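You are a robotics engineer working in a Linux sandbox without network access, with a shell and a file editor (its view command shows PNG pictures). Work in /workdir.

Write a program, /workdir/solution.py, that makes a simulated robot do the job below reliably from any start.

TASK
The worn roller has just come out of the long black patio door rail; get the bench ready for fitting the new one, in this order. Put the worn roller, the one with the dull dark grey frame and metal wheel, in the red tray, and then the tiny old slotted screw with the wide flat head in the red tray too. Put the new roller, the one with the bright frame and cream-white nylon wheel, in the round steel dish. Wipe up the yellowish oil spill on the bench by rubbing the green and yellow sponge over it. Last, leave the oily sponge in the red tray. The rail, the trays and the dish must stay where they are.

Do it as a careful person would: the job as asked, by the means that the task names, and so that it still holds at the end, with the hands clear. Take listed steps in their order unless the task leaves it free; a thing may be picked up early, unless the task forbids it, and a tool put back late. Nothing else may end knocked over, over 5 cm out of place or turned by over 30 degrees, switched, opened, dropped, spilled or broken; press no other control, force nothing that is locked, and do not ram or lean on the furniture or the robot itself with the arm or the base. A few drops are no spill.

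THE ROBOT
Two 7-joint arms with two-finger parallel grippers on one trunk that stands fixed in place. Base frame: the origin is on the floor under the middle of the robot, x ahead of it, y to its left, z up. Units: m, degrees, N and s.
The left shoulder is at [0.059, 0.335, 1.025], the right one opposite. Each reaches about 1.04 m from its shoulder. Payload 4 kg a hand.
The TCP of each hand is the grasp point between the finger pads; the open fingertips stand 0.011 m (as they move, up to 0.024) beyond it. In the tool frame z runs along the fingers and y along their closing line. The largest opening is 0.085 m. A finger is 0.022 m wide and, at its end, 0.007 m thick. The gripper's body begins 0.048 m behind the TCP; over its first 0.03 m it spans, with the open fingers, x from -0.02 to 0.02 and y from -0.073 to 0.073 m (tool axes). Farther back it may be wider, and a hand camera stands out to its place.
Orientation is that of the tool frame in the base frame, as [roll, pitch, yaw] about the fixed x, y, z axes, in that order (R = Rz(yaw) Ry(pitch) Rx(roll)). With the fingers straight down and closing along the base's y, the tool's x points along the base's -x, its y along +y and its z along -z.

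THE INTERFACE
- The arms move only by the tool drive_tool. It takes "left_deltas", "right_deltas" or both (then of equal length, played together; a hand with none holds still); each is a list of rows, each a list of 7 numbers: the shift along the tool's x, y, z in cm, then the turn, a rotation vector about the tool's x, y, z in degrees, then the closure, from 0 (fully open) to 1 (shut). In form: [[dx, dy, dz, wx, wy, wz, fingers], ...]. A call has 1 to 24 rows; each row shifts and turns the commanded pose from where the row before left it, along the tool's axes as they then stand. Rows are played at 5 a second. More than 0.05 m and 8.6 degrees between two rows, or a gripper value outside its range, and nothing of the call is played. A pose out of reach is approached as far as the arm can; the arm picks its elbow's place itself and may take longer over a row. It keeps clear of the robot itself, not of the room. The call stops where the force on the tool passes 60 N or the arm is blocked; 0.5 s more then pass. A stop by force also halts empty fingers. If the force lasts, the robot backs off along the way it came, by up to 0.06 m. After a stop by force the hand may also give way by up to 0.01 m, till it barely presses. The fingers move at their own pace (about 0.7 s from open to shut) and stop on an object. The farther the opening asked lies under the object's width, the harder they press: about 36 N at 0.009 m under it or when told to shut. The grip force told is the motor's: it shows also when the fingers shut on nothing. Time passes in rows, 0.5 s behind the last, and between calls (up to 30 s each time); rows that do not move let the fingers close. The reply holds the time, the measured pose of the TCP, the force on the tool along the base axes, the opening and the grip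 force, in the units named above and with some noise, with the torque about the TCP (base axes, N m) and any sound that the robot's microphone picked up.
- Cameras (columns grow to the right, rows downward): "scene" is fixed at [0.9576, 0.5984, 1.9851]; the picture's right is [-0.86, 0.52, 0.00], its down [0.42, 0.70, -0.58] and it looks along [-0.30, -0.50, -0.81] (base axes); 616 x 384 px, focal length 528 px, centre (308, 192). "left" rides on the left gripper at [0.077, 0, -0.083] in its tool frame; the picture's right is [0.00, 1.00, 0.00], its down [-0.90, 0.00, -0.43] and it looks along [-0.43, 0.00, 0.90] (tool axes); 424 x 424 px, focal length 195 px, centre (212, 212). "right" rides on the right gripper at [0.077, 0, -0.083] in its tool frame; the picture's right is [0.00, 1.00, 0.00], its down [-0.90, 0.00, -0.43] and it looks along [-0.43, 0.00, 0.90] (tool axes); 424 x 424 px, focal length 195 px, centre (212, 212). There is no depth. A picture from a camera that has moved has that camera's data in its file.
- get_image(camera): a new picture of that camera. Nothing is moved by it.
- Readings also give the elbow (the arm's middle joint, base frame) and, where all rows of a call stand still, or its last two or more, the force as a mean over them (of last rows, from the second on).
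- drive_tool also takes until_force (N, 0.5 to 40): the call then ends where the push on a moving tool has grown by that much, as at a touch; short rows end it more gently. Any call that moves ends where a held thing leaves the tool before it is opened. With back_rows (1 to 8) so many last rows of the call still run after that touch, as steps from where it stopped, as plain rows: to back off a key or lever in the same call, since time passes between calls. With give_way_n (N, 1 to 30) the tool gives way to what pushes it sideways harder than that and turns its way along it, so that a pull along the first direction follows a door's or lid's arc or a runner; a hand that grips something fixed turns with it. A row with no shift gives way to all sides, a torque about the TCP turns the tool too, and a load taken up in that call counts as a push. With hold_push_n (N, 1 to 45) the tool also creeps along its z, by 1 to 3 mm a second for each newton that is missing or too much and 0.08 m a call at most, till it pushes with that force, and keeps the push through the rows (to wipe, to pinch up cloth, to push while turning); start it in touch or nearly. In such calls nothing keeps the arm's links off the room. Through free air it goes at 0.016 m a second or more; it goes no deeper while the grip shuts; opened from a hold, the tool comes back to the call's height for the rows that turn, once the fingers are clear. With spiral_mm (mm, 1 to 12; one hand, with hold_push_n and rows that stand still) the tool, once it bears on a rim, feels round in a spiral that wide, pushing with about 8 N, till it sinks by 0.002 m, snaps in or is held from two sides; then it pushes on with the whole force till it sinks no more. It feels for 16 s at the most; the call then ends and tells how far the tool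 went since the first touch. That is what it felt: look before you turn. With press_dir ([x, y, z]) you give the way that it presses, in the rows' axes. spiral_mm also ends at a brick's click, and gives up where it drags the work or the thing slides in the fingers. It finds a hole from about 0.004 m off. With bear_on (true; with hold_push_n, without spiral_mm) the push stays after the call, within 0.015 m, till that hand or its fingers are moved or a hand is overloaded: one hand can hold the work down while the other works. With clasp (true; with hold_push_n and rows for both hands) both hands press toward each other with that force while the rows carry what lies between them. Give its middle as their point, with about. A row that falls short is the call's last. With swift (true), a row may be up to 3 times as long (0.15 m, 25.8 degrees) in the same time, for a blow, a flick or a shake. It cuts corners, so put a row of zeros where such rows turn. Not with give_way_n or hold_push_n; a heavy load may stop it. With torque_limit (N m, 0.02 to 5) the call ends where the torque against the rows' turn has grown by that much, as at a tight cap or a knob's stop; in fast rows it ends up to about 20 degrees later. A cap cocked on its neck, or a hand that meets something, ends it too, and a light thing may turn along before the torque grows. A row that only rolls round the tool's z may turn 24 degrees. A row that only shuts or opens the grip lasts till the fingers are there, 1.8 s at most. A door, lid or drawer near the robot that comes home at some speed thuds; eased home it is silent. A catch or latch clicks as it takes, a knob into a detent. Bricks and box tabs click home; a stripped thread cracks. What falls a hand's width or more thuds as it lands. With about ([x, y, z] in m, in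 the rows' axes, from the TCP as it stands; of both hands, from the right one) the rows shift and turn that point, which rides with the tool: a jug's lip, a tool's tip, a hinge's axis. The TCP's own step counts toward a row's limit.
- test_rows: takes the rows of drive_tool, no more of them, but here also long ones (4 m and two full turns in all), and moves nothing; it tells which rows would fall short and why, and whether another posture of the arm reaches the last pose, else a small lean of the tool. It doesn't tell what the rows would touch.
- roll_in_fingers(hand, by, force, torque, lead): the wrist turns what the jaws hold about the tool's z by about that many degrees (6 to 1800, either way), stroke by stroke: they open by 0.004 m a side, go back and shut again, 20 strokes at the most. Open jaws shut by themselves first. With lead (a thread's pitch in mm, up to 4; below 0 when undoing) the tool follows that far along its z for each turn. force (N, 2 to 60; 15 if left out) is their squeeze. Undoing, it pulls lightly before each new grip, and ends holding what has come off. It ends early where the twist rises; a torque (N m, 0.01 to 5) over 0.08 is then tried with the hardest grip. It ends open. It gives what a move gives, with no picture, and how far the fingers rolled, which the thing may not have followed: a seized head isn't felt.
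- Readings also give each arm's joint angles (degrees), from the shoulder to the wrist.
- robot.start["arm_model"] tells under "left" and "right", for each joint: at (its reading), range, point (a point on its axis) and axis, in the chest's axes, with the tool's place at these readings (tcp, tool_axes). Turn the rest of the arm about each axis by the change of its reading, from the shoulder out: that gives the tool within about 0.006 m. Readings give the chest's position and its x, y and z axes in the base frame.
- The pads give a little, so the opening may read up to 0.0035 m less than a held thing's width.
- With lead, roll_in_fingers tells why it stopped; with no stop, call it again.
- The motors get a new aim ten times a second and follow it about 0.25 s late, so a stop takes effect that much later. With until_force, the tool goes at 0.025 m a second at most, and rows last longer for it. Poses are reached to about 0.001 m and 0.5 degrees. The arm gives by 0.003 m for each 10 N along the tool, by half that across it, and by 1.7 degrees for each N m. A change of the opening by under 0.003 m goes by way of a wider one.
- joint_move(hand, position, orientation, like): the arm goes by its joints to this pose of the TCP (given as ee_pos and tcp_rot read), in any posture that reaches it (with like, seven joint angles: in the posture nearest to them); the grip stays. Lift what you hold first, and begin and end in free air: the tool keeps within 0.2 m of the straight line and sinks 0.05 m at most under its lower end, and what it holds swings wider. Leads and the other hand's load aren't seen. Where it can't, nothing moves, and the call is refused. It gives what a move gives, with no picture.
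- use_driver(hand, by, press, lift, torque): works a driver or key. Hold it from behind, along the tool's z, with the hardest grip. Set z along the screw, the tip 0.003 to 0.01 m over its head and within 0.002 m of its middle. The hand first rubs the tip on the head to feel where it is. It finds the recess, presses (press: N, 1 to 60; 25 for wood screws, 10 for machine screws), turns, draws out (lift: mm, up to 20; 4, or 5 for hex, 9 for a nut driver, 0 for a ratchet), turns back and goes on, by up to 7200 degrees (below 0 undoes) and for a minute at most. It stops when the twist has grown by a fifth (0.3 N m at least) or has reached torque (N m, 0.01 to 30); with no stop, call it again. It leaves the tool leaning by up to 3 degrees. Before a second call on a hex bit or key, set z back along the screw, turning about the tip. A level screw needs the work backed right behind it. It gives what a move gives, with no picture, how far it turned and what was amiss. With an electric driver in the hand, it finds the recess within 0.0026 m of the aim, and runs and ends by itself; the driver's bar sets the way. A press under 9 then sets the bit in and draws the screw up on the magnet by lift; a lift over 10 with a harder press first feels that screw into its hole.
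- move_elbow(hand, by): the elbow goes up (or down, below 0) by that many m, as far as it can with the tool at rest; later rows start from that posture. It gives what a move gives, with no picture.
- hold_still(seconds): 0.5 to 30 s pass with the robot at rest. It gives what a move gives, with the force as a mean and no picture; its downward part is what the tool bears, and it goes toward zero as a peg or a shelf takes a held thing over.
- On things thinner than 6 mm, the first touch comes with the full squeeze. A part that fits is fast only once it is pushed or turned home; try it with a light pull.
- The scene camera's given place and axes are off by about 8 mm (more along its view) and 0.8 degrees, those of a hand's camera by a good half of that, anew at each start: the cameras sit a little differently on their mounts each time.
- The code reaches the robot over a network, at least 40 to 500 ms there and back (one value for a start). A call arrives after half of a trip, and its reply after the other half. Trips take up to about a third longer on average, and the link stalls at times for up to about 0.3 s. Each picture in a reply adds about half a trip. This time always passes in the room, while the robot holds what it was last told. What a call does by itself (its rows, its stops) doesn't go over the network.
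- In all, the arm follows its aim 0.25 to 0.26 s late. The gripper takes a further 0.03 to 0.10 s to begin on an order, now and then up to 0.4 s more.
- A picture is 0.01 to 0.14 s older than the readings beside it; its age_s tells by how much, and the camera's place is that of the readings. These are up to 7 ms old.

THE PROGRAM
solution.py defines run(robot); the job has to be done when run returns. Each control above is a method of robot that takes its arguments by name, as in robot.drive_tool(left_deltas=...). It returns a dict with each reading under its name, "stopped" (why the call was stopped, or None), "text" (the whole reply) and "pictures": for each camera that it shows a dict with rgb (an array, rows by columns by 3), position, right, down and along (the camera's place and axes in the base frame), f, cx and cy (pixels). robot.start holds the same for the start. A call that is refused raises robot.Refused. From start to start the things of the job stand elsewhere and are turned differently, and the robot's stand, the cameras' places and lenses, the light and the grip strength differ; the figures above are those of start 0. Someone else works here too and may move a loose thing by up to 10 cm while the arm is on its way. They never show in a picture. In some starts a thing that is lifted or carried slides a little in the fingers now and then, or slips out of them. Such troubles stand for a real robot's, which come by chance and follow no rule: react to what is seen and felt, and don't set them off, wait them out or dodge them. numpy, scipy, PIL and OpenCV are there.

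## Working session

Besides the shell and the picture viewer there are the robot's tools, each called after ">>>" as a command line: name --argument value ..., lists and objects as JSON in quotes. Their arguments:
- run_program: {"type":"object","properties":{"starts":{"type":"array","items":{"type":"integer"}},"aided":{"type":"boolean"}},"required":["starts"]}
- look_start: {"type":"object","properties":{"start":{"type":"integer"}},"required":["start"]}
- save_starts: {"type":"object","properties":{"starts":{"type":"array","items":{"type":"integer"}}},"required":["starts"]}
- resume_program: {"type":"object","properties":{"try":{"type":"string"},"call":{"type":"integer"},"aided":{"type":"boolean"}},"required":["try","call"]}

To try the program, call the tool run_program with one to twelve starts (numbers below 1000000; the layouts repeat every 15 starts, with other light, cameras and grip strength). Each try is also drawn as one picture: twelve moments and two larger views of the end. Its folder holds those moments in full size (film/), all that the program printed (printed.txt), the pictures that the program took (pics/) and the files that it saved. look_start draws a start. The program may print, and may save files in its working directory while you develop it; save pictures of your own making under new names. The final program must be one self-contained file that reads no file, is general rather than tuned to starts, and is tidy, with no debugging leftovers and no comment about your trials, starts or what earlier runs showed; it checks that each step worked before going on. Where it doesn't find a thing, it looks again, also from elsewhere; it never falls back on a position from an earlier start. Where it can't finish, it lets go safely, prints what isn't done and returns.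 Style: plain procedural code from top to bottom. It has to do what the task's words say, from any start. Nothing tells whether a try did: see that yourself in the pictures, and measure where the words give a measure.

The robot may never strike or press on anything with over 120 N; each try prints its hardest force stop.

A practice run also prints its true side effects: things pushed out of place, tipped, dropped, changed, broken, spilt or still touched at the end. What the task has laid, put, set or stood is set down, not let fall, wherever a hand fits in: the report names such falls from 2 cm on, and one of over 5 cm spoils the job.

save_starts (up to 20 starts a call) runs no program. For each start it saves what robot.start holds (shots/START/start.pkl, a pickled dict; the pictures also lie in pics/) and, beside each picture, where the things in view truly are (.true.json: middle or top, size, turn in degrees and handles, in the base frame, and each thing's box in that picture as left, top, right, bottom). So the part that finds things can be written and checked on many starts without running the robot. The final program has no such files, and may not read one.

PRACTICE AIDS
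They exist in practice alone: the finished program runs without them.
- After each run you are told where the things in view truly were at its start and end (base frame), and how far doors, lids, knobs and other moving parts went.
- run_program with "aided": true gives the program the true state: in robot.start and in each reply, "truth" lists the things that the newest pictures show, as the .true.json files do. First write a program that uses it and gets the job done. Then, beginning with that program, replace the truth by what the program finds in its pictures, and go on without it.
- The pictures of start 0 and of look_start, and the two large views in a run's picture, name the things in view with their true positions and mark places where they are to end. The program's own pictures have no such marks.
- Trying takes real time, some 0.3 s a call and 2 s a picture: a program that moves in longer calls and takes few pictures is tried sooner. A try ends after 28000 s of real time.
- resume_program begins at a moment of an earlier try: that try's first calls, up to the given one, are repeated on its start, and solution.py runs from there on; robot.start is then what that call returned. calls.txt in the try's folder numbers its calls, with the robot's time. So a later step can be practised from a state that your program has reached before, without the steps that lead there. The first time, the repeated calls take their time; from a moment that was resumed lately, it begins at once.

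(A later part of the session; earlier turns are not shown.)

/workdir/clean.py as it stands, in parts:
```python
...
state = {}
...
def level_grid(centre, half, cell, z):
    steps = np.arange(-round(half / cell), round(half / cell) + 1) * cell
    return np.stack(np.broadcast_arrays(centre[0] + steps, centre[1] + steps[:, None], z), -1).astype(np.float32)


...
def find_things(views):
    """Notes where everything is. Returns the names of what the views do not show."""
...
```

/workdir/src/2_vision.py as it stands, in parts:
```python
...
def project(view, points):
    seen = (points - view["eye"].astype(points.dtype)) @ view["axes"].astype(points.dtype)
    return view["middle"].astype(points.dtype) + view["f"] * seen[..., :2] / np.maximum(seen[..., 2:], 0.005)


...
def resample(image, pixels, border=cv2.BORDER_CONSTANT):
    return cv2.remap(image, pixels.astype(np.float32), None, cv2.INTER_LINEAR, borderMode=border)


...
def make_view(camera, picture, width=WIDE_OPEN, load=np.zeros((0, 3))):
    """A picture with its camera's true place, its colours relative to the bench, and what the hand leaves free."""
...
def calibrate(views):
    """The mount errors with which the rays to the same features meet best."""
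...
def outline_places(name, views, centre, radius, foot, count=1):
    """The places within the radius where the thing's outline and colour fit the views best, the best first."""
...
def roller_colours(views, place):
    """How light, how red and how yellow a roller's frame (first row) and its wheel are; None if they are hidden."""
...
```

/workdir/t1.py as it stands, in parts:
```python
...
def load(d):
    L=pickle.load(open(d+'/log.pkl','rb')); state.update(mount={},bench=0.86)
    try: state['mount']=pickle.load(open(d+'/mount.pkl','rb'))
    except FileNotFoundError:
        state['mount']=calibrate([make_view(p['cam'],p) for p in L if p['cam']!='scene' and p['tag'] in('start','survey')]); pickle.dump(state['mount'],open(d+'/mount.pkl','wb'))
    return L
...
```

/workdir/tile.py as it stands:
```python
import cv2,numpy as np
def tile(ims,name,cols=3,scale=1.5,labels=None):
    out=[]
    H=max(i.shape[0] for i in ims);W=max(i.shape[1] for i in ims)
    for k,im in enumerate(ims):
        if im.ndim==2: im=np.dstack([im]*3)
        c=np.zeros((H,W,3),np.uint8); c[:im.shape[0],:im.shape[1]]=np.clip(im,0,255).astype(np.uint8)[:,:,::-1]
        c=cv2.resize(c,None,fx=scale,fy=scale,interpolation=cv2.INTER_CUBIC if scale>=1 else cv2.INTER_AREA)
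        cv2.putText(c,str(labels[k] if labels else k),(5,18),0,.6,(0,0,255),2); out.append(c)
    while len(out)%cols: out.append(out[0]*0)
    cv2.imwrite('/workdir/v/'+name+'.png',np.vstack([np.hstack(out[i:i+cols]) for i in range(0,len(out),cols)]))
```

>>> run_program --starts '[551101,542399,301,314,316,329,331,305,308,309,311,318]' --aided true

```text
start 551101: the program ran to its end; ended at 430 s after 146 calls; force stops 0; side effects: none; picture: runs/042_start551101/film.png
truly, at the start (base frame, m): worn door roller middle [0.308, 0.495, 0.918], turned -25.0 degrees; red scrap tray middle [0.396, 0.707, 0.875], turned -45.0 degrees; old slotted screw middle [0.32, 0.665, 0.868], turned -155.0 degrees; new nylon roller middle [0.768, 0.678, 0.867], turned -18.0 degrees; parts dish middle [0.532, 0.271, 0.882], turned -179.0 degrees; sponge middle [0.53, 0.629, 0.876]; worn wheel at the rail's vice end middle [0.285, 0.496, 0.918], turned to 0.0 degrees (shut 0.0, open 360.0); deck board offcut middle [0.215, 0.617, 0.872], turned -45.0 degrees; driver chuck middle [0.659, 0.124, 0.885], turned to -0.0 degrees (shut 0.0, open 360.0); blue parts tray middle [0.622, 0.7, 0.868], turned 45.0 degrees; torque collar middle [0.677, 0.103, 0.885], turned to 80.0 degrees (shut 0.0, open 240.0); direction switch middle [0.69, 0.045, 0.885], slid to 0.014 (shut 0.0, open 0.014); driver trigger middle [0.73, 0.103, 0.885], slid to -0.0 (shut 0.0, open 0.008)
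truly, at the end (base frame, m): worn door roller middle [0.419, 0.683, 0.871], turned 17.0 degrees; red scrap tray middle [0.396, 0.707, 0.875], turned -45.0 degrees; old slotted screw middle [0.436, 0.721, 0.872], turned -154.0 degrees; new nylon roller middle [0.542, 0.278, 0.871], turned -2.0 degrees; parts dish middle [0.532, 0.271, 0.882], turned -179.0 degrees; sponge middle [0.38, 0.729, 0.88]; deck board offcut middle [0.215, 0.617, 0.872], turned -45.0 degrees; worn wheel at the rail's vice end middle [0.401, 0.668, 0.871], turned to 0.7 degrees (shut 0.0, open 360.0); nylon roller wheel middle [0.521, 0.269, 0.871], turned to 4.6 degrees (shut 0.0, open 360.0); old hollow rivet middle [0.46, 0.7, 0.866], turned -45.0 degrees; new hollow rivet middle [0.592, 0.689, 0.866], turned -127.0 degrees
truly, parts that move: worn wheel at the rail's vice end turns from 0 (shut) to 360 (open) degrees: 0 at the start, 0 to 0.7 on the way, 0.7 at the end; driver chuck turns from 0 (shut) to 360 (open) degrees: -0 at the start, -0 to -0 on the way, -0 at the end; torque collar turns from 0 (shut) to 240 (open) degrees: 80 at the start, 80 to 80 on the way, 80 at the end; direction switch slides from 0 (shut) to 14 (open) mm: 14 at the start, 14 to 14 on the way, 14 at the end; driver trigger slides from 0 (shut) to 8 (open) mm: -0 at the start, -0 to -0 on the way, -0 at the end; orange front battery latch turns from 0 (shut) to 7 (open) degrees: -0 at the start, -0 to -0 on the way, -0 at the end; pliers handle turns from 0 (shut) to 26 (open) degrees: 11 at the start, 11 to 11 on the way, 11 at the end; nylon roller wheel turns from 0 (shut) to 360 (open) degrees: -0 at the start, -0 to 4.6 on the way, 4.6 at the end
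The job is done.

start 542399: the program ran to its end; ended at 476 s after 169 calls; force stops 0; side effects: none; picture: runs/042_start542399/film.png
truly, at the start (base frame, m): worn door roller middle [0.568, 0.133, 0.918], turned -70.0 degrees; red scrap tray middle [0.78, 0.22, 0.875], turned -90.0 degrees; old slotted screw middle [0.517, 0.036, 0.868], turned 93.0 degrees; new nylon roller middle [0.993, -0.087, 0.867], turned 128.0 degrees; parts dish middle [0.576, -0.211, 0.882], turned -73.0 degrees; sponge middle [0.82, 0.07, 0.876]; worn wheel at the rail's vice end middle [0.552, 0.149, 0.918], turned to 0.0 degrees (shut 0.0, open 360.0); driver chuck middle [0.553, -0.379, 0.885], turned to -0.0 degrees (shut 0.0, open 360.0); torque collar middle [0.551, -0.406, 0.885], turned to 80.0 degrees (shut 0.0, open 240.0); deck board offcut middle [0.588, 0.284, 0.872], turned -90.0 degrees; direction switch middle [0.519, -0.456, 0.885], slid to 0.014 (shut 0.0, open 0.014); driver trigger middle [0.589, -0.444, 0.885], slid to -0.0 (shut 0.0, open 0.008); cordless driver middle [0.599, -0.47, 0.885], turned 86.0 degrees
truly, at the end (base frame, m): worn door roller middle [0.768, 0.196, 0.871], turned -3.0 degrees; red scrap tray middle [0.782, 0.219, 0.875], turned -91.0 degrees; old slotted screw middle [0.817, 0.202, 0.872], turned 97.0 degrees; new nylon roller middle [0.577, -0.216, 0.871], turned -163.0 degrees; parts dish middle [0.576, -0.211, 0.882], turned -73.0 degrees; sponge middle [0.789, 0.245, 0.88]; direction switch middle [0.519, -0.456, 0.885], slid to 0.014 (shut 0.0, open 0.014); torque collar middle [0.551, -0.406, 0.885], turned to 80.0 degrees (shut 0.0, open 240.0); driver chuck middle [0.553, -0.379, 0.885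], turned to -0.0 degrees (shut 0.0, open 360.0); patio door rail middle [0.579, 0.52, 0.898], turned -90.0 degrees; cordless driver middle [0.599, -0.47, 0.885], turned 86.0 degrees; driver trigger middle [0.589, -0.444, 0.885], slid to -0.0 (shut 0.0, open 0.008); deck board offcut middle [0.588, 0.284, 0.872], turned -90.0 degrees
truly, parts that move: worn wheel at the rail's vice end turns from 0 (shut) to 360 (open) degrees: 0 at the start, 0 to 3.7 on the way, 3.7 at the end; driver chuck turns from 0 (shut) to 360 (open) degrees: -0 at the start, -0 to -0 on the way, -0 at the end; torque collar turns from 0 (shut) to 240 (open) degrees: 80 at the start, 80 to 80 on the way, 80 at the end; direction switch slides from 0 (shut) to 14 (open) mm: 14 at the start, 14 to 14 on the way, 14 at the end; driver trigger slides from 0 (shut) to 8 (open) mm: -0 at the start, -0 to -0 on the way, -0 at the end; orange front battery latch turns from 0 (shut) to 7 (open) degrees: -0 at the start, -0 to -0 on the way, -0 at the end; nylon roller wheel turns from 0 (shut) to 360 (open) degrees: -0 at the start, -3.5 to -0 on the way, -2 at the end; pliers handle turns from 0 (shut) to 26 (open) degrees: 11 at the start, 11 to 11 on the way, 11 at the end
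The job is done.

start 301: the program ran to its end; ended at 463 s after 142 calls; force stops 0; side effects: none; picture: runs/042_start301/film.png
truly, at the start (base frame, m): worn door roller middle [0.308, 0.495, 0.918], turned -25.0 degrees; red scrap tray middle [0.396, 0.707, 0.875], turned -45.0 degrees; old slotted screw middle [0.32, 0.665, 0.868], turned -155.0 degrees; new nylon roller middle [0.768, 0.678, 0.867], turned -18.0 degrees; parts dish middle [0.532, 0.271, 0.882], turned -179.0 degrees; sponge middle [0.53, 0.629, 0.876]; worn wheel at the rail's vice end middle [0.285, 0.496, 0.918], turned to 0.0 degrees (shut 0.0, open 360.0); old hollow rivet middle [0.46, 0.7, 0.866], turned -45.0 degrees; deck board offcut middle [0.215, 0.617, 0.872], turned -45.0 degrees; driver chuck middle [0.659, 0.124, 0.885], turned to -0.0 degrees (shut 0.0, open 360.0); torque collar middle [0.677, 0.103, 0.885], turned to 80.0 degrees (shut 0.0, open 240.0); direction switch middle [0.69, 0.045, 0.885], slid to 0.014 (shut 0.0, open 0.014); blue parts tray middle [0.622, 0.7, 0.868], turned 45.0 degrees; driver trigger middle [0.73, 0.103, 0.885], slid to -0.0 (shut 0.0, open 0.008); cordless driver middle [0.755, 0.091, 0.885], turned 131.0 degrees; flat screwdriver middle [0.739, 0.464, 0.873], turned -142.0 degrees
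truly, at the end (base frame, m): worn door roller middle [0.421, 0.684, 0.871], turned 15.0 degrees; red scrap tray middle [0.396, 0.707, 0.875], turned -45.0 degrees; old slotted screw middle [0.441, 0.722, 0.872], turned -154.0 degrees; new nylon roller middle [0.537, 0.276, 0.871], turned 14.0 degrees; parts dish middle [0.532, 0.271, 0.882], turned -179.0 degrees; sponge middle [0.38, 0.728, 0.88]; deck board offcut middle [0.215, 0.617, 0.872], turned -45.0 degrees; worn wheel at the rail's vice end middle [0.403, 0.67, 0.871], turned to 0.2 degrees (shut 0.0, open 360.0); nylon roller wheel middle [0.519, 0.262, 0.871], turned to 1.8 degrees (shut 0.0, open 360.0); old hollow rivet middle [0.459, 0.701, 0.866], turned -45.0 degrees; new hollow rivet middle [0.592, 0.689, 0.866], turned -127.0 degrees
truly, parts that move: worn wheel at the rail's vice end turns from 0 (shut) to 360 (open) degrees: 0 at the start, -0.1 to 0.2 on the way, 0.2 at the end; driver chuck turns from 0 (shut) to 360 (open) degrees: -0 at the start, -0 to -0 on the way, -0 at the end; torque collar turns from 0 (shut) to 240 (open) degrees: 80 at the start, 80 to 80 on the way, 80 at the end; direction switch slides from 0 (shut) to 14 (open) mm: 14 at the start, 14 to 14 on the way, 14 at the end; driver trigger slides from 0 (shut) to 8 (open) mm: -0 at the start, -0 to -0 on the way, -0 at the end; orange front battery latch turns from 0 (shut) to 7 (open) degrees: -0 at the start, -0 to -0 on the way, -0 at the end; pliers handle turns from 0 (shut) to 26 (open) degrees: 11 at the start, 11 to 11 on the way, 11 at the end; nylon roller wheel turns from 0 (shut) to 360 (open) degrees: -0 at the start, -0 to 1.8 on the way, 1.8 at the end
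The job is done.

start 314: the program did not end by itself; ended at 133 s after 44 calls; force stops 0; side effects: sponge was laid on the spill, not wiped over it; picture: runs/042_start314/film.png
truly, at the start (base frame, m): worn door roller middle [0.568, 0.133, 0.918], turned -70.0 degrees; red scrap tray middle [0.78, 0.22, 0.875], turned -90.0 degrees; old slotted screw middle [0.517, 0.036, 0.868], turned 93.0 degrees; new nylon roller middle [0.993, -0.087, 0.867], turned 128.0 degrees; parts dish middle [0.576, -0.211, 0.882], turned -73.0 degrees; sponge middle [0.82, 0.07, 0.876]; worn wheel at the rail's vice end middle [0.552, 0.149, 0.918], turned to 0.0 degrees (shut 0.0, open 360.0); deck board offcut middle [0.588, 0.284, 0.872], turned -90.0 degrees; driver chuck middle [0.553, -0.379, 0.885], turned to -0.0 degrees (shut 0.0, open 360.0); torque collar middle [0.551, -0.406, 0.885], turned to 80.0 degrees (shut 0.0, open 240.0); direction switch middle [0.519, -0.456, 0.885], slid to 0.014 (shut 0.0, open 0.014); driver trigger middle [0.589, -0.444, 0.885], slid to -0.0 (shut 0.0, open 0.008); cordless driver middle [0.599, -0.47, 0.885], turned 86.0 degrees; patio door rail middle [0.579, 0.52, 0.898], turned -90.0 degrees
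truly, at the end (base frame, m): worn door roller middle [0.568, 0.133, 0.918], turned -70.0 degrees; red scrap tray middle [0.78, 0.22, 0.875], turned -90.0 degrees; new nylon roller middle [0.993, -0.087, 0.867], turned 128.0 degrees; parts dish middle [0.576, -0.211, 0.882], turned -73.0 degrees; sponge middle [0.82, 0.07, 0.876]; worn wheel at the rail's vice end middle [0.552, 0.149, 0.918], turned to 0.0 degrees (shut 0.0, open 360.0); deck board offcut middle [0.588, 0.284, 0.872], turned -90.0 degrees; direction switch middle [0.519, -0.456, 0.885], slid to 0.014 (shut 0.0, open 0.014); torque collar middle [0.551, -0.406, 0.885], turned to 80.0 degrees (shut 0.0, open 240.0); driver chuck middle [0.553, -0.379, 0.885], turned to -0.0 degrees (shut 0.0, open 360.0); cordless driver middle [0.599, -0.47, 0.885], turned 86.0 degrees; driver trigger middle [0.589, -0.444, 0.885], slid to -0.0 (shut 0.0, open 0.008); patio door rail middle [0.579, 0.52, 0.898], turned -90.0 degrees; old hollow rivet middle [0.82, 0.17, 0.866], turned -90.0 degrees; orange-latched battery middle [0.683, -0.476, 0.885], turned 86.0 degrees; orange front battery latch middle [0.693, -0.448, 0.885], turned to -0.0 degrees (shut 0.0, open 7.0)
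truly, parts that move: worn wheel at the rail's vice end turns from 0 (shut) to 360 (open) degrees: 0 at the start, 0 to 0 on the way, 0 at the end; driver chuck turns from 0 (shut) to 360 (open) degrees: -0 at the start, -0 to -0 on the way, -0 at the end; torque collar turns from 0 (shut) to 240 (open) degrees: 80 at the start, 80 to 80 on the way, 80 at the end; direction switch slides from 0 (shut) to 14 (open) mm: 14 at the start, 14 to 14 on the way, 14 at the end; driver trigger slides from 0 (shut) to 8 (open) mm: -0 at the start, -0 to -0 on the way, -0 at the end; orange front battery latch turns from 0 (shut) to 7 (open) degrees: -0 at the start, -0 to -0 on the way, -0 at the end; nylon roller wheel turns from 0 (shut) to 360 (open) degrees: -0 at the start, -0 to -0 on the way, -0 at the end; pliers handle turns from 0 (shut) to 26 (open) degrees: 11 at the start, 11 to 11 on the way, 11 at the end

start 316: the program ran to its end; ended at 445 s after 153 calls; force stops 0; side effects: none; picture: runs/042_start316/film.png
truly, at the start (base frame, m): worn door roller middle [0.307, 0.495, 0.918], turned -25.0 degrees; red scrap tray middle [0.396, 0.707, 0.875], turned -45.0 degrees; old slotted screw middle [0.319, 0.665, 0.868], turned -155.0 degrees; new nylon roller middle [0.768, 0.679, 0.867], turned -18.0 degrees; parts dish middle [0.532, 0.271, 0.882], turned -179.0 degrees; sponge middle [0.53, 0.63, 0.876]; worn wheel at the rail's vice end middle [0.285, 0.496, 0.918], turned to 0.0 degrees (shut 0.0, open 360.0); deck board offcut middle [0.215, 0.617, 0.872], turned -45.0 degrees; driver chuck middle [0.659, 0.124, 0.885], turned to -0.0 degrees (shut 0.0, open 360.0); torque collar middle [0.677, 0.103, 0.885], turned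 to 80.0 degrees (shut 0.0, open 240.0); direction switch middle [0.69, 0.045, 0.885], slid to 0.014 (shut 0.0, open 0.014); driver trigger middle [0.73, 0.103, 0.885], slid to -0.0 (shut 0.0, open 0.008); cordless driver middle [0.755, 0.092, 0.885], turned 131.0 degrees; old hollow rivet middle [0.459, 0.7, 0.866], turned -45.0 degrees
truly, at the end (base frame, m): worn door roller middle [0.421, 0.685, 0.871], turned 16.0 degrees; red scrap tray middle [0.396, 0.707, 0.875], turned -45.0 degrees; old slotted screw middle [0.435, 0.721, 0.872], turned -139.0 degrees; new nylon roller middle [0.536, 0.275, 0.871], turned -1.0 degrees; parts dish middle [0.532, 0.271, 0.882], turned -179.0 degrees; sponge middle [0.381, 0.728, 0.88]; deck board offcut middle [0.215, 0.617, 0.872], turned -45.0 degrees; worn wheel at the rail's vice end middle [0.403, 0.671, 0.871], turned to 4.0 degrees (shut 0.0, open 360.0); nylon roller wheel middle [0.515, 0.266, 0.871], turned to 3.3 degrees (shut 0.0, open 360.0); old hollow rivet middle [0.459, 0.701, 0.866], turned -45.0 degrees; new hollow rivet middle [0.592, 0.689, 0.866], turned -127.0 degrees
truly, parts that move: worn wheel at the rail's vice end turns from 0 (shut) to 360 (open) degrees: 0 at the start, 0 to 4.1 on the way, 4 at the end; driver chuck turns from 0 (shut) to 360 (open) degrees: -0 at the start, -0 to -0 on the way, -0 at the end; torque collar turns from 0 (shut) to 240 (open) degrees: 80 at the start, 80 to 80 on the way, 80 at the end; direction switch slides from 0 (shut) to 14 (open) mm: 14 at the start, 14 to 14 on the way, 14 at the end; driver trigger slides from 0 (shut) to 8 (open) mm: -0 at the start, -0 to -0 on the way, -0 at the end; orange front battery latch turns from 0 (shut) to 7 (open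) degrees: -0 at the start, -0 to -0 on the way, -0 at the end; nylon roller wheel turns from 0 (shut) to 360 (open) degrees: -0 at the start, -0 to 3.3 on the way, 3.3 at the end; pliers handle turns from 0 (shut) to 26 (open) degrees: 11 at the start, 11 to 11 on the way, 11 at the end
The job is done.

start 329: the program ran to its end; ended at 460 s after 168 calls; force stops 0; side effects: none; picture: runs/042_start329/film.png
truly, at the start (base frame, m): worn door roller middle [0.568, 0.133, 0.918], turned -70.0 degrees; red scrap tray middle [0.78, 0.22, 0.875], turned -90.0 degrees; old slotted screw middle [0.517, 0.036, 0.868], turned 93.0 degrees; new nylon roller middle [0.993, -0.087, 0.867], turned 128.0 degrees; parts dish middle [0.576, -0.211, 0.882], turned -73.0 degrees; sponge middle [0.82, 0.07, 0.876]; worn wheel at the rail's vice end middle [0.552, 0.149, 0.918], turned to 0.0 degrees (shut 0.0, open 360.0); deck board offcut middle [0.588, 0.284, 0.872], turned -90.0 degrees; driver chuck middle [0.553, -0.379, 0.885], turned to -0.0 degrees (shut 0.0, open 360.0); torque collar middle [0.551, -0.406, 0.885], turned to 80.0 degrees (shut 0.0, open 240.0); direction switch middle [0.519, -0.456, 0.885], slid to 0.014 (shut 0.0, open 0.014); driver trigger middle [0.589, -0.444, 0.885], slid to -0.0 (shut 0.0, open 0.008); cordless driver middle [0.599, -0.47, 0.885], turned 86.0 degrees; patio door rail middle [0.579, 0.52, 0.898], turned -90.0 degrees
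truly, at the end (base frame, m): worn door roller middle [0.766, 0.197, 0.871], turned 0.0 degrees; red scrap tray middle [0.78, 0.22, 0.875], turned -90.0 degrees; old slotted screw middle [0.813, 0.202, 0.872], turned 92.0 degrees; new nylon roller middle [0.574, -0.217, 0.871], turned 166.0 degrees; parts dish middle [0.576, -0.211, 0.882], turned -73.0 degrees; sponge middle [0.78, 0.246, 0.88]; direction switch middle [0.519, -0.456, 0.885], slid to 0.014 (shut 0.0, open 0.014); torque collar middle [0.551, -0.406, 0.885], turned to 80.0 degrees (shut 0.0, open 240.0); driver chuck middle [0.553, -0.379, 0.885], turned to -0.0 degrees (shut 0.0, open 360.0); patio door rail middle [0.579, 0.52, 0.898], turned -90.0 degrees; cordless driver middle [0.599, -0.47, 0.885], turned 86.0 degrees; driver trigger middle [0.589, -0.444, 0.885], slid to -0.0 (shut 0.0, open 0.008); deck board offcut middle [0.588, 0.284, 0.872], turned -90.0 degrees; orange-latched battery middle [0.683, -0.476, 0.885], turned 86.0 degrees; orange front battery latch middle [0.693, -0.448, 0.885], turned to -0.0 degrees (shut 0.0, open 7.0); nylon roller wheel middle [0.596, -0.213, 0.871], turned to -1.4 degrees (shut 0.0, open 360.0)
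truly, parts that move: worn wheel at the rail's vice end turns from 0 (shut) to 360 (open) degrees: 0 at the start, 0 to 1.4 on the way, 1.4 at the end; driver chuck turns from 0 (shut) to 360 (open) degrees: -0 at the start, -0 to -0 on the way, -0 at the end; torque collar turns from 0 (shut) to 240 (open) degrees: 80 at the start, 80 to 80 on the way, 80 at the end; direction switch slides from 0 (shut) to 14 (open) mm: 14 at the start, 14 to 14 on the way, 14 at the end; driver trigger slides from 0 (shut) to 8 (open) mm: -0 at the start, -0 to -0 on the way, -0 at the end; orange front battery latch turns from 0 (shut) to 7 (open) degrees: -0 at the start, -0 to -0 on the way, -0 at the end; nylon roller wheel turns from 0 (shut) to 360 (open) degrees: -0 at the start, -4.3 to -0 on the way, -1.4 at the end; pliers handle turns from 0 (shut) to 26 (open) degrees: 11 at the start, 11 to 11 on the way, 11 at the end
The job is done.

start 331: the program ran to its end; ended at 465 s after 138 calls; force stops 0; side effects: none; picture: runs/042_start331/film.png
truly, at the start (base frame, m): worn door roller middle [0.307, 0.495, 0.918], turned -25.0 degrees; red scrap tray middle [0.396, 0.707, 0.875], turned -45.0 degrees; old slotted screw middle [0.319, 0.665, 0.868], turned -155.0 degrees; new nylon roller middle [0.768, 0.679, 0.867], turned -18.0 degrees; parts dish middle [0.532, 0.271, 0.882], turned -179.0 degrees; sponge middle [0.53, 0.63, 0.876]; worn wheel at the rail's vice end middle [0.285, 0.496, 0.918], turned to 0.0 degrees (shut 0.0, open 360.0); driver chuck middle [0.659, 0.124, 0.885], turned to -0.0 degrees (shut 0.0, open 360.0); torque collar middle [0.677, 0.103, 0.885], turned to 80.0 degrees (shut 0.0, open 240.0); direction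 switch middle [0.69, 0.045, 0.885], slid to 0.014 (shut 0.0, open 0.014); driver trigger middle [0.73, 0.103, 0.885], slid to -0.0 (shut 0.0, open 0.008); cordless driver middle [0.755, 0.092, 0.885], turned 131.0 degrees; deck board offcut middle [0.215, 0.617, 0.872], turned -45.0 degrees
truly, at the end (base frame, m): worn door roller middle [0.421, 0.681, 0.871], turned 13.0 degrees; red scrap tray middle [0.396, 0.707, 0.875], turned -45.0 degrees; old slotted screw middle [0.437, 0.723, 0.872], turned -155.0 degrees; new nylon roller middle [0.544, 0.276, 0.871], turned -1.0 degrees; parts dish middle [0.532, 0.271, 0.882], turned -179.0 degrees; sponge middle [0.38, 0.726, 0.88]; deck board offcut middle [0.215, 0.617, 0.872], turned -45.0 degrees; worn wheel at the rail's vice end middle [0.402, 0.667, 0.871], turned to 0.6 degrees (shut 0.0, open 360.0); nylon roller wheel middle [0.523, 0.267, 0.871], turned to 2.0 degrees (shut 0.0, open 360.0); old hollow rivet middle [0.459, 0.701, 0.866], turned -45.0 degrees; new hollow rivet middle [0.592, 0.689, 0.866], turned -127.0 degrees
truly, parts that move: worn wheel at the rail's vice end turns from 0 (shut) to 360 (open) degrees: 0 at the start, -0.1 to 0.7 on the way, 0.6 at the end; driver chuck turns from 0 (shut) to 360 (open) degrees: -0 at the start, -0 to -0 on the way, -0 at the end; torque collar turns from 0 (shut) to 240 (open) degrees: 80 at the start, 80 to 80 on the way, 80 at the end; direction switch slides from 0 (shut) to 14 (open) mm: 14 at the start, 14 to 14 on the way, 14 at the end; driver trigger slides from 0 (shut) to 8 (open) mm: -0 at the start, -0 to -0 on the way, -0 at the end; orange front battery latch turns from 0 (shut) to 7 (open) degrees: -0 at the start, -0 to -0 on the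 way, -0 at the end; nylon roller wheel turns from 0 (shut) to 360 (open) degrees: -0 at the start, -0 to 2.2 on the way, 2 at the end; pliers handle turns from 0 (shut) to 26 (open) degrees: 11 at the start, 11 to 11 on the way, 11 at the end
The job is done.

start 305: the program ran to its end; ended at 449 s after 152 calls; force stops 0; side effects: none; picture: runs/042_start305/film.png
truly, at the start (base frame, m): worn door roller middle [0.518, 0.083, 0.918], turned -70.0 degrees; red scrap tray middle [0.73, 0.17, 0.875], turned -90.0 degrees; old slotted screw middle [0.511, -0.137, 0.868], turned 152.0 degrees; new nylon roller middle [0.874, -0.165, 0.867], turned -8.0 degrees; parts dish middle [0.585, -0.323, 0.882], turned -93.0 degrees; sponge middle [0.623, -0.157, 0.876]; worn wheel at the rail's vice end middle [0.502, 0.099, 0.918], turned to 0.0 degrees (shut 0.0, open 360.0); deck board offcut middle [0.538, 0.234, 0.872], turned -90.0 degrees; driver chuck middle [0.503, -0.428, 0.885], turned to -0.0 degrees (shut 0.0, open 360.0); torque collar middle [0.502, -0.456, 0.885], turned to 80.0 degrees (shut 0.0, open 240.0); direction switch middle [0.469, -0.506, 0.885], slid to 0.014 (shut 0.0, open 0.014); driver trigger middle [0.539, -0.494, 0.885], slid to -0.0 (shut 0.0, open 0.008); cordless driver middle [0.549, -0.52, 0.885], turned 86.0 degrees; patio door rail middle [0.529, 0.47, 0.898], turned -90.0 degrees; orange front battery latch middle [0.643, -0.498, 0.885], turned to -0.0 degrees (shut 0.0, open 7.0)
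truly, at the end (base frame, m): worn door roller middle [0.72, 0.148, 0.871], turned 0.0 degrees; red scrap tray middle [0.73, 0.171, 0.875], turned -90.0 degrees; old slotted screw middle [0.772, 0.152, 0.872], turned -151.0 degrees; new nylon roller middle [0.596, -0.319, 0.871], turned -1.0 degrees; parts dish middle [0.585, -0.323, 0.882], turned -93.0 degrees; sponge middle [0.732, 0.197, 0.88]; direction switch middle [0.469, -0.506, 0.885], slid to 0.014 (shut 0.0, open 0.014); torque collar middle [0.502, -0.456, 0.885], turned to 80.0 degrees (shut 0.0, open 240.0); driver chuck middle [0.503, -0.428, 0.885], turned to -0.0 degrees (shut 0.0, open 360.0); patio door rail middle [0.529, 0.47, 0.898], turned -90.0 degrees; cordless driver middle [0.549, -0.52, 0.885], turned 86.0 degrees; driver trigger middle [0.539, -0.494, 0.885], slid to -0.0 (shut 0.0, open 0.008); nylon roller wheel middle [0.575, -0.328, 0.871], turned to 3.0 degrees (shut 0.0, open 360.0); orange front battery latch middle [0.643, -0.498, 0.885], turned to -0.0 degrees (shut 0.0, open 7.0); orange-latched battery middle [0.633, -0.526, 0.885], turned 86.0 degrees; deck board offcut middle [0.538, 0.234, 0.872], turned -90.0 degrees
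truly, parts that move: worn wheel at the rail's vice end turns from 0 (shut) to 360 (open) degrees: 0 at the start, 0 to 1.3 on the way, 1.2 at the end; driver chuck turns from 0 (shut) to 360 (open) degrees: -0 at the start, -0 to -0 on the way, -0 at the end; torque collar turns from 0 (shut) to 240 (open) degrees: 80 at the start, 80 to 80 on the way, 80 at the end; direction switch slides from 0 (shut) to 14 (open) mm: 14 at the start, 14 to 14 on the way, 14 at the end; driver trigger slides from 0 (shut) to 8 (open) mm: -0 at the start, -0 to -0 on the way, -0 at the end; orange front battery latch turns from 0 (shut) to 7 (open) degrees: -0 at the start, -0 to -0 on the way, -0 at the end; nylon roller wheel turns from 0 (shut) to 360 (open) degrees: -0 at the start, -0 to 3 on the way, 3 at the end; pliers handle turns from 0 (shut) to 26 (open) degrees: 11 at the start, 11 to 11 on the way, 11 at the end
The job is done.

start 308: the program ran to its end; ended at 352 s after 147 calls; force stops 0; side effects: none; picture: runs/042_start308/film.png
truly, at the start (base frame, m): worn door roller middle [0.518, 0.183, 0.918], turned -70.0 degrees; red scrap tray middle [0.73, 0.27, 0.875], turned -90.0 degrees; new nylon roller middle [0.803, -0.297, 0.867], turned 128.0 degrees; parts dish middle [0.552, -0.183, 0.882], turned 133.0 degrees; sponge middle [0.77, 0.12, 0.876]; worn wheel at the rail's vice end middle [0.502, 0.199, 0.918], turned to 0.0 degrees (shut 0.0, open 360.0); driver chuck middle [0.503, -0.329, 0.885], turned to -0.0 degrees (shut 0.0, open 360.0); deck board offcut middle [0.538, 0.334, 0.872], turned -90.0 degrees; torque collar middle [0.501, -0.356, 0.885], turned to 80.0 degrees (shut 0.0, open 240.0); direction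 switch middle [0.469, -0.406, 0.885], slid to 0.014 (shut 0.0, open 0.014); driver trigger middle [0.539, -0.394, 0.885], slid to -0.0 (shut 0.0, open 0.008); cordless driver middle [0.549, -0.42, 0.885], turned 86.0 degrees
truly, at the end (base frame, m): worn door roller middle [0.737, 0.23, 0.871], turned -46.0 degrees; red scrap tray middle [0.73, 0.27, 0.875], turned -90.0 degrees; old slotted screw middle [0.77, 0.251, 0.872], turned -83.0 degrees; new nylon roller middle [0.55, -0.191, 0.871], turned -165.0 degrees; parts dish middle [0.552, -0.183, 0.882], turned 133.0 degrees; sponge middle [0.729, 0.293, 0.88]; direction switch middle [0.469, -0.406, 0.885], slid to 0.014 (shut 0.0, open 0.014); cordless driver middle [0.549, -0.42, 0.885], turned 86.0 degrees; torque collar middle [0.501, -0.356, 0.885], turned to 80.0 degrees (shut 0.0, open 240.0); patio door rail middle [0.529, 0.57, 0.898], turned -90.0 degrees; driver trigger middle [0.539, -0.394, 0.885], slid to -0.0 (shut 0.0, open 0.008); driver chuck middle [0.503, -0.329, 0.885], turned to -0.0 degrees (shut 0.0, open 360.0); deck board offcut middle [0.538, 0.334, 0.872], turned -90.0 degrees; orange-latched battery middle [0.633, -0.426, 0.885], turned 86.0 degrees; orange front battery latch middle [0.643, -0.398, 0.885], turned to -0.0 degrees (shut 0.0, open 7.0)
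truly, parts that move: worn wheel at the rail's vice end turns from 0 (shut) to 360 (open) degrees: 0 at the start, 0 to 1.4 on the way, 1.4 at the end; driver chuck turns from 0 (shut) to 360 (open) degrees: -0 at the start, -0 to -0 on the way, -0 at the end; torque collar turns from 0 (shut) to 240 (open) degrees: 80 at the start, 80 to 80 on the way, 80 at the end; direction switch slides from 0 (shut) to 14 (open) mm: 14 at the start, 14 to 14 on the way, 14 at the end; driver trigger slides from 0 (shut) to 8 (open) mm: -0 at the start, -0 to -0 on the way, -0 at the end; orange front battery latch turns from 0 (shut) to 7 (open) degrees: -0 at the start, -0 to -0 on the way, -0 at the end; nylon roller wheel turns from 0 (shut) to 360 (open) degrees: -0 at the start, -1.7 to -0 on the way, -1.7 at the end; pliers handle turns from 0 (shut) to 26 (open) degrees: 11 at the start, 11 to 11 on the way, 11 at the end
The job is done.

start 309: the program ran to its end; ended at 442 s after 145 calls; force stops 0; side effects: none; picture: runs/042_start309/film.png
truly, at the start (base frame, m): worn door roller middle [0.518, 0.133, 0.918], turned -70.0 degrees; red scrap tray middle [0.73, 0.22, 0.875], turned -90.0 degrees; old slotted screw middle [0.484, 0.103, 0.868], turned -33.0 degrees; new nylon roller middle [0.745, -0.342, 0.867], turned 75.0 degrees; parts dish middle [0.575, -0.204, 0.882], turned 33.0 degrees; sponge middle [0.881, -0.054, 0.876]; worn wheel at the rail's vice end middle [0.502, 0.149, 0.918], turned to 0.0 degrees (shut 0.0, open 360.0); deck board offcut middle [0.538, 0.284, 0.872], turned -90.0 degrees; driver chuck middle [0.503, -0.379, 0.885], turned to -0.0 degrees (shut 0.0, open 360.0); torque collar middle [0.501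, -0.406, 0.885], turned to 80.0 degrees (shut 0.0, open 240.0); direction switch middle [0.469, -0.456, 0.885], slid to 0.014 (shut 0.0, open 0.014); driver trigger middle [0.539, -0.444, 0.885], slid to -0.0 (shut 0.0, open 0.008); cordless driver middle [0.549, -0.47, 0.885], turned 86.0 degrees; orange front battery latch middle [0.643, -0.448, 0.885], turned to -0.0 degrees (shut 0.0, open 7.0); patio door rail middle [0.529, 0.52, 0.898], turned -90.0 degrees; orange-latched battery middle [0.633, -0.476, 0.885], turned 86.0 degrees
truly, at the end (base frame, m): worn door roller middle [0.72, 0.197, 0.871], turned 0.0 degrees; red scrap tray middle [0.73, 0.221, 0.875], turned -90.0 degrees; old slotted screw middle [0.761, 0.204, 0.872], turned -18.0 degrees; new nylon roller middle [0.579, -0.196, 0.871], turned 14.0 degrees; parts dish middle [0.575, -0.204, 0.882], turned 33.0 degrees; sponge middle [0.729, 0.245, 0.88]; direction switch middle [0.469, -0.456, 0.885], slid to 0.014 (shut 0.0, open 0.014); torque collar middle [0.501, -0.406, 0.885], turned to 80.0 degrees (shut 0.0, open 240.0); patio door rail middle [0.529, 0.52, 0.898], turned -90.0 degrees; driver chuck middle [0.503, -0.379, 0.885], turned to -0.0 degrees (shut 0.0, open 360.0); cordless driver middle [0.549, -0.47, 0.885], turned 86.0 degrees; driver trigger middle [0.539, -0.444, 0.885], slid to -0.0 (shut 0.0, open 0.008); deck board offcut middle [0.538, 0.284, 0.872], turned -90.0 degrees; orange-latched battery middle [0.633, -0.476, 0.885], turned 86.0 degrees; orange front battery latch middle [0.643, -0.448, 0.885], turned to -0.0 degrees (shut 0.0, open 7.0); nylon roller wheel middle [0.561, -0.211, 0.871], turned to 1.5 degrees (shut 0.0, open 360.0)
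truly, parts that move: worn wheel at the rail's vice end turns from 0 (shut) to 360 (open) degrees: 0 at the start, 0 to 2.5 on the way, 2.5 at the end; driver chuck turns from 0 (shut) to 360 (open) degrees: -0 at the start, -0 to -0 on the way, -0 at the end; torque collar turns from 0 (shut) to 240 (open) degrees: 80 at the start, 80 to 80 on the way, 80 at the end; direction switch slides from 0 (shut) to 14 (open) mm: 14 at the start, 14 to 14 on the way, 14 at the end; driver trigger slides from 0 (shut) to 8 (open) mm: -0 at the start, -0 to -0 on the way, -0 at the end; orange front battery latch turns from 0 (shut) to 7 (open) degrees: -0 at the start, -0 to -0 on the way, -0 at the end; nylon roller wheel turns from 0 (shut) to 360 (open) degrees: -0 at the start, -0.7 to 1.5 on the way, 1.5 at the end; pliers handle turns from 0 (shut) to 26 (open) degrees: 11 at the start, 11 to 11 on the way, 11 at the end
The job is done.

start 311: the program ran to its end; ended at 424 s after 145 calls; force stops 0; side effects: none; picture: runs/042_start311/film.png
truly, at the start (base frame, m): worn door roller middle [0.468, 0.083, 0.918], turned -70.0 degrees; red scrap tray middle [0.68, 0.17, 0.875], turned -90.0 degrees; old slotted screw middle [0.577, -0.126, 0.868], turned -169.0 degrees; new nylon roller middle [0.792, -0.32, 0.867], turned -15.0 degrees; parts dish middle [0.458, -0.217, 0.882], turned -169.0 degrees; sponge middle [0.739, -0.121, 0.876]; worn wheel at the rail's vice end middle [0.452, 0.099, 0.918], turned to 0.0 degrees (shut 0.0, open 360.0); deck board offcut middle [0.488, 0.234, 0.872], turned -90.0 degrees; driver chuck middle [0.453, -0.429, 0.885], turned to -0.0 degrees (shut 0.0, open 360.0); torque collar middle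 [0.451, -0.456, 0.885], turned to 80.0 degrees (shut 0.0, open 240.0); direction switch middle [0.419, -0.506, 0.885], slid to 0.014 (shut 0.0, open 0.014); driver trigger middle [0.489, -0.494, 0.885], slid to -0.0 (shut 0.0, open 0.008); cordless driver middle [0.499, -0.52, 0.885], turned 86.0 degrees; orange front battery latch middle [0.593, -0.498, 0.885], turned to -0.0 degrees (shut 0.0, open 7.0); patio door rail middle [0.479, 0.47, 0.898], turned -90.0 degrees; orange-latched battery middle [0.583, -0.526, 0.885], turned 86.0 degrees
truly, at the end (base frame, m): worn door roller middle [0.679, 0.129, 0.871], turned -45.0 degrees; red scrap tray middle [0.68, 0.17, 0.875], turned -90.0 degrees; old slotted screw middle [0.715, 0.152, 0.872], turned -138.0 degrees; new nylon roller middle [0.464, -0.21, 0.871], turned 0.0 degrees; parts dish middle [0.458, -0.217, 0.882], turned -169.0 degrees; sponge middle [0.679, 0.192, 0.88]; patio door rail middle [0.479, 0.47, 0.898], turned -90.0 degrees; direction switch middle [0.419, -0.506, 0.885], slid to 0.014 (shut 0.0, open 0.014); torque collar middle [0.451, -0.456, 0.885], turned to 80.0 degrees (shut 0.0, open 240.0); driver chuck middle [0.453, -0.429, 0.885], turned to -0.0 degrees (shut 0.0, open 360.0); cordless driver middle [0.499, -0.52, 0.885], turned 86.0 degrees; driver trigger middle [0.489, -0.494, 0.885], slid to -0.0 (shut 0.0, open 0.008); orange-latched battery middle [0.583, -0.526, 0.885], turned 86.0 degrees; deck board offcut middle [0.488, 0.234, 0.872], turned -90.0 degrees; nylon roller wheel middle [0.443, -0.219, 0.871], turned to 0.5 degrees (shut 0.0, open 360.0); deck board offcut middle [0.494, 0.772, 0.872], turned -86.0 degrees
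truly, parts that move: worn wheel at the rail's vice end turns from 0 (shut) to 360 (open) degrees: 0 at the start, 0 to 3.8 on the way, 3.8 at the end; driver chuck turns from 0 (shut) to 360 (open) degrees: -0 at the start, -0 to -0 on the way, -0 at the end; torque collar turns from 0 (shut) to 240 (open) degrees: 80 at the start, 80 to 80 on the way, 80 at the end; direction switch slides from 0 (shut) to 14 (open) mm: 14 at the start, 14 to 14 on the way, 14 at the end; driver trigger slides from 0 (shut) to 8 (open) mm: -0 at the start, -0 to -0 on the way, -0 at the end; orange front battery latch turns from 0 (shut) to 7 (open) degrees: -0 at the start, -0 to -0 on the way, -0 at the end; nylon roller wheel turns from 0 (shut) to 360 (open) degrees: -0 at the start, -0.2 to 0.5 on the way, 0.5 at the end; pliers handle turns from 0 (shut) to 26 (open) degrees: 11 at the start, 11 to 11 on the way, 11 at the end
The job is done.

start 318: the program ran to its end; ended at 425 s after 151 calls; force stops 0; side effects: none; picture: runs/042_start318/film.png
truly, at the start (base frame, m): worn door roller middle [0.518, 0.083, 0.918], turned -70.0 degrees; red scrap tray middle [0.73, 0.17, 0.875], turned -90.0 degrees; old slotted screw middle [0.562, 0.016, 0.868], turned 0.0 degrees; new nylon roller middle [0.592, -0.17, 0.867], turned -60.0 degrees; parts dish middle [0.58, -0.338, 0.882], turned -19.0 degrees; sponge middle [0.77, 0.02, 0.876]; worn wheel at the rail's vice end middle [0.502, 0.099, 0.918], turned to 0.0 degrees (shut 0.0, open 360.0); deck board offcut middle [0.538, 0.234, 0.872], turned -90.0 degrees; nylon roller wheel middle [0.574, -0.157, 0.867], turned to -0.0 degrees (shut 0.0, open 360.0); driver chuck middle [0.503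, -0.428, 0.885], turned to -0.0 degrees (shut 0.0, open 360.0); torque collar middle [0.502, -0.456, 0.885], turned to 80.0 degrees (shut 0.0, open 240.0); patio door rail middle [0.529, 0.47, 0.898], turned -90.0 degrees; direction switch middle [0.469, -0.506, 0.885], slid to 0.014 (shut 0.0, open 0.014); driver trigger middle [0.539, -0.494, 0.885], slid to -0.0 (shut 0.0, open 0.008); cordless driver middle [0.549, -0.52, 0.885], turned 86.0 degrees; orange front battery latch middle [0.643, -0.498, 0.885], turned to -0.0 degrees (shut 0.0, open 7.0)
truly, at the end (base frame, m): worn door roller middle [0.716, 0.144, 0.871], turned 1.0 degrees; red scrap tray middle [0.73, 0.17, 0.875], turned -90.0 degrees; old slotted screw middle [0.768, 0.152, 0.872], turned 66.0 degrees; new nylon roller middle [0.582, -0.333, 0.871], turned 15.0 degrees; parts dish middle [0.58, -0.338, 0.882], turned -19.0 degrees; sponge middle [0.73, 0.192, 0.88]; direction switch middle [0.469, -0.506, 0.885], slid to 0.014 (shut 0.0, open 0.014); patio door rail middle [0.529, 0.47, 0.898], turned -90.0 degrees; torque collar middle [0.502, -0.456, 0.885], turned to 80.0 degrees (shut 0.0, open 240.0); driver chuck middle [0.503, -0.428, 0.885], turned to -0.0 degrees (shut 0.0, open 360.0); cordless driver middle [0.549, -0.52, 0.885], turned 86.0 degrees; driver trigger middle [0.539, -0.494, 0.885], slid to -0.0 (shut 0.0, open 0.008); nylon roller wheel middle [0.564, -0.347, 0.871], turned to 0.4 degrees (shut 0.0, open 360.0); deck board offcut middle [0.538, 0.234, 0.872], turned -90.0 degrees
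truly, parts that move: worn wheel at the rail's vice end turns from 0 (shut) to 360 (open) degrees: 0 at the start, 0 to 3.1 on the way, 3.1 at the end; nylon roller wheel turns from 0 (shut) to 360 (open) degrees: -0 at the start, -0 to 0.4 on the way, 0.4 at the end; driver chuck turns from 0 (shut) to 360 (open) degrees: -0 at the start, -0 to -0 on the way, -0 at the end; torque collar turns from 0 (shut) to 240 (open) degrees: 80 at the start, 80 to 80 on the way, 80 at the end; direction switch slides from 0 (shut) to 14 (open) mm: 14 at the start, 14 to 14 on the way, 14 at the end; driver trigger slides from 0 (shut) to 8 (open) mm: -0 at the start, -0 to -0 on the way, -0 at the end; orange front battery latch turns from 0 (shut) to 7 (open) degrees: -0 at the start, -0 to -0 on the way, -0 at the end; pliers handle turns from 0 (shut) to 26 (open) degrees: 11 at the start, 11 to 11 on the way, 11 at the end
The job is done.
```

```bash
cd /workdir; ls -la runs/042_start314 | head -20; cat runs/042_start314/printed.txt | tail -30; tail -8 runs/042_start314/calls.txt | cut -c1-200; tail -20 runs/042_start314/trace.txt | cut -c1-200; free -m; cat /sys/fs/cgroup/memory.max /sys/fs/cgroup/memory.events /sys/fs/cgroup/memory.peak 2>/dev/null; cat t19.log | cut -c1-250; df -h /workdir | tail -1; ps aux --sort=-rss | head -5 | cut -c1-150
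```

```text
total 1484
drwxr-xr-x   4 agent agent    4096 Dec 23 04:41 .
drwxr-xr-x 154 agent agent    4096 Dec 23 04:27 ..
-rw-r--r--   1 agent agent     907 Jan  1  1970 calls.txt
drwxr-xr-x   2 agent agent    4096 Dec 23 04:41 film
-rw-r--r--   1 agent agent 1402060 Jan  1  1970 film.png
drwxr-xr-x   2 agent agent    4096 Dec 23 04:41 pics
-rw-r--r--   1 agent agent       0 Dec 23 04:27 printed.txt
-rw-r--r--   1 agent agent   83921 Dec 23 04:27 solution.py
-rw-r--r--   1 agent agent    7740 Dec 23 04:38 trace.txt
37 120.3 s drive_tool
38 120.5 s get_image
39 124.6 s drive_tool
40 124.8 s get_image
41 127.0 s drive_tool
42 130.0 s drive_tool
43 132.7 s drive_tool
44 132.8 s get_image
  #31 drive right 8  t 95.1 [0.4911, -0.2266, 1.0919] F [0.9, -0.1, 0.3] w 0.0853 g 0.1 
< travel right [  0.492   -0.2258   1.0918 -34.0119  25.    ] => True (37.0s)
#32 pic v11 right
  #33 drive right 13  t 98.8 [0.7067, -0.3153, 1.0999] F [0.2, -0.1, 0.5] w 0.0853 g 0.2 
< travel right [ 0.7068 -0.3157  1.0995 50.0065 15.    ] => True (26.4s)
#34 pic v12 right
  #35 drive right 8  t 114.5 [0.9345, -0.1971, 1.0863] F [-0.1, -0.7, 0.7] w 0.0853 g 0.1 
< travel right [ 0.935  -0.1944  1.0864  9.1087 45.    ] => True (54.0s)
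#36 pic v13 right
  #37 drive right 8  t 120.3 [0.72, -0.0509, 1.0872] F [0.0, 0.2, -0.5] w 0.0853 g 0.0 
< travel right [  0.7186  -0.0556   1.0874 -38.125   35.    ] => True (4.5s)
#38 pic v14 right
  #39 drive right 12  t 124.6 [0.5192, -0.0645, 1.0873] F [0.8, -1.0, 0.3] w 0.0853 g 0.0 
< travel right [ 0.519  -0.0653  1.0874 40.659  35.    ] => True (7.7s)
#40 pic v15 right
#41 drive left 3  t 127.0 [0.3603, 0.4557, 1.1632] F [-0.2, -0.3, -1.0] w 0.0852 g 0.0 
    #42 drive right 12  t 130.0 [0.3595, -0.4543, 1.1636] F [-0.9, 0.5, 0.4] w 0.0853 g 0.0 
  < travel right [  0.3589  -0.4549   1.1647 -21.8014   0.    ] => True (6.0s)
  #43 drive left 9  t 132.7 [0.4917, 0.1964, 1.0923] F [0.0, 0.4, -0.1] w 0.0852 g 0.1 
< travel left [ 0.4907  0.1972  1.0918 30.3956 25.    ] => True (144.0s)
               total        used        free      shared  buff/cache   available
Mem:            3984         365        3351          13         500        3618
Swap:              0           0           0
mode n
62 start171: shift sponge v33 4
start208: shift sponge v41 3
start652442: shift sponge v30 4
mode b
62 start127: lost screw v17
start137: shift sponge v25 4; shift sponge v26 4
start140: shift sponge v26 6
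start147: shift dish v29 4
start148: shift screw v33 4
start163: shift screw v35 5
start178: MISSING ['new roller']
start150: lost new roller v21
start154: lost new roller v27; shift sponge v29 3
start155: shift screw v18 3
start161: shift sponge v26 3
start210: lost new roller v24
start214: shift dish v26 3
start223: shift screw v33 7
start328504: MISSING ['new roller']
start652442: shift sponge v30 4
start761113: MISSING ['new roller']; shift sponge v39 5
start821043: shift sponge v30 4
mode d
62 start127: shift sponge v27 5; shift sponge v30 4
start147: shift sponge v34 4
start163: shift screw v35 5
start171: shift sponge v33 4
start178: shift sponge v76 4
start155: shift screw v18 3
start156: lost new roller v29
start205: shift sponge v26 4
start208: shift screw v33 5
start350977: false specks [0.029]
/dev/vda        252G  6.9G   75G   9% /
USER       PID %CPU %MEM    VSZ   RSS TTY      STAT START   TIME COMMAND
root         1  0.3  0.3  66296 13808 ?        S<Ll Dec22   2:58 /process_api --firecracker-init --addr 0.0.0.0:2024 --max-ws-buffer-size 32768 --bloc
agent    21570  0.0  0.1   7112  4208 ?        R    05:08   0:00 ps aux --sort=-rss
agent    21572  0.0  0.0   7696  3392 ?        S    05:08   0:00 cut -c1-150
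```

```bash
cd /workdir; cat > t30.py <<'E'
from dbg import *
import json
from PIL import Image
def pics(r,k=10):
    out=[]
    for f in sorted(glob.glob(f'runs/{r}/pics/*.json')):
        cam=f[:-5].split('_')[-1]
        if cam=='scene': continue
        p=json.load(open(f)); p['rgb']=np.array(Image.open(f[:-4]+'png').convert('RGB')); out.append((cam,p))
    return out[:k+2]
if __name__=='__main__':
    P=pics('042_start314')
    state.update(mount={},bench=0.8596,places={},scrap=[],map=None,centre=np.array([0.7207,-0.0052,0.8596]))
    state['mount']=calibrate([make_view(c,p) for c,p in P]); print(state['mount'])
    vs=[make_view(c,p) for c,p in P][2:]
    print(find_things(vs))
    t=np.array([0.568,0.133,0.9117])
    for p in outline_places('worn roller',vs,t,0.02,0.9117,2)+outline_places('worn roller',vs,state['centre'],0.45,0.9117,4): print(p,roller_colours(vs,p).round(2).tolist())
    ims=[];lab=[]
    for n,v in enumerate(vs):
        q=outline_places('worn roller',[v],t,0.02,0.9117,1)
        if q and q[0]['score']>0.05:
            print(n,q[0],roller_colours([v],q[0])); px=project(v,level_grid(t,0.06,0.0005,t[2]+0.013)); ims.append((resample(v['picture']['rgb'],px)*(0.5+0.5*resample(v['free'],px))[...,None]).astype(np.uint8)[::-1]); lab.append(n)
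    tile(ims,'o1',6,1,lab)
E
/usr/bin/env time -v python t30.py 2>&1 | grep -v -E '^\s+(Page|Swaps|File|Socket|Signals|Vol|Invol|Average|Minor|Major|Exit|Command|System|Percent)' || python t30.py
```

```text
env: ‘time’: No such file or directory
```

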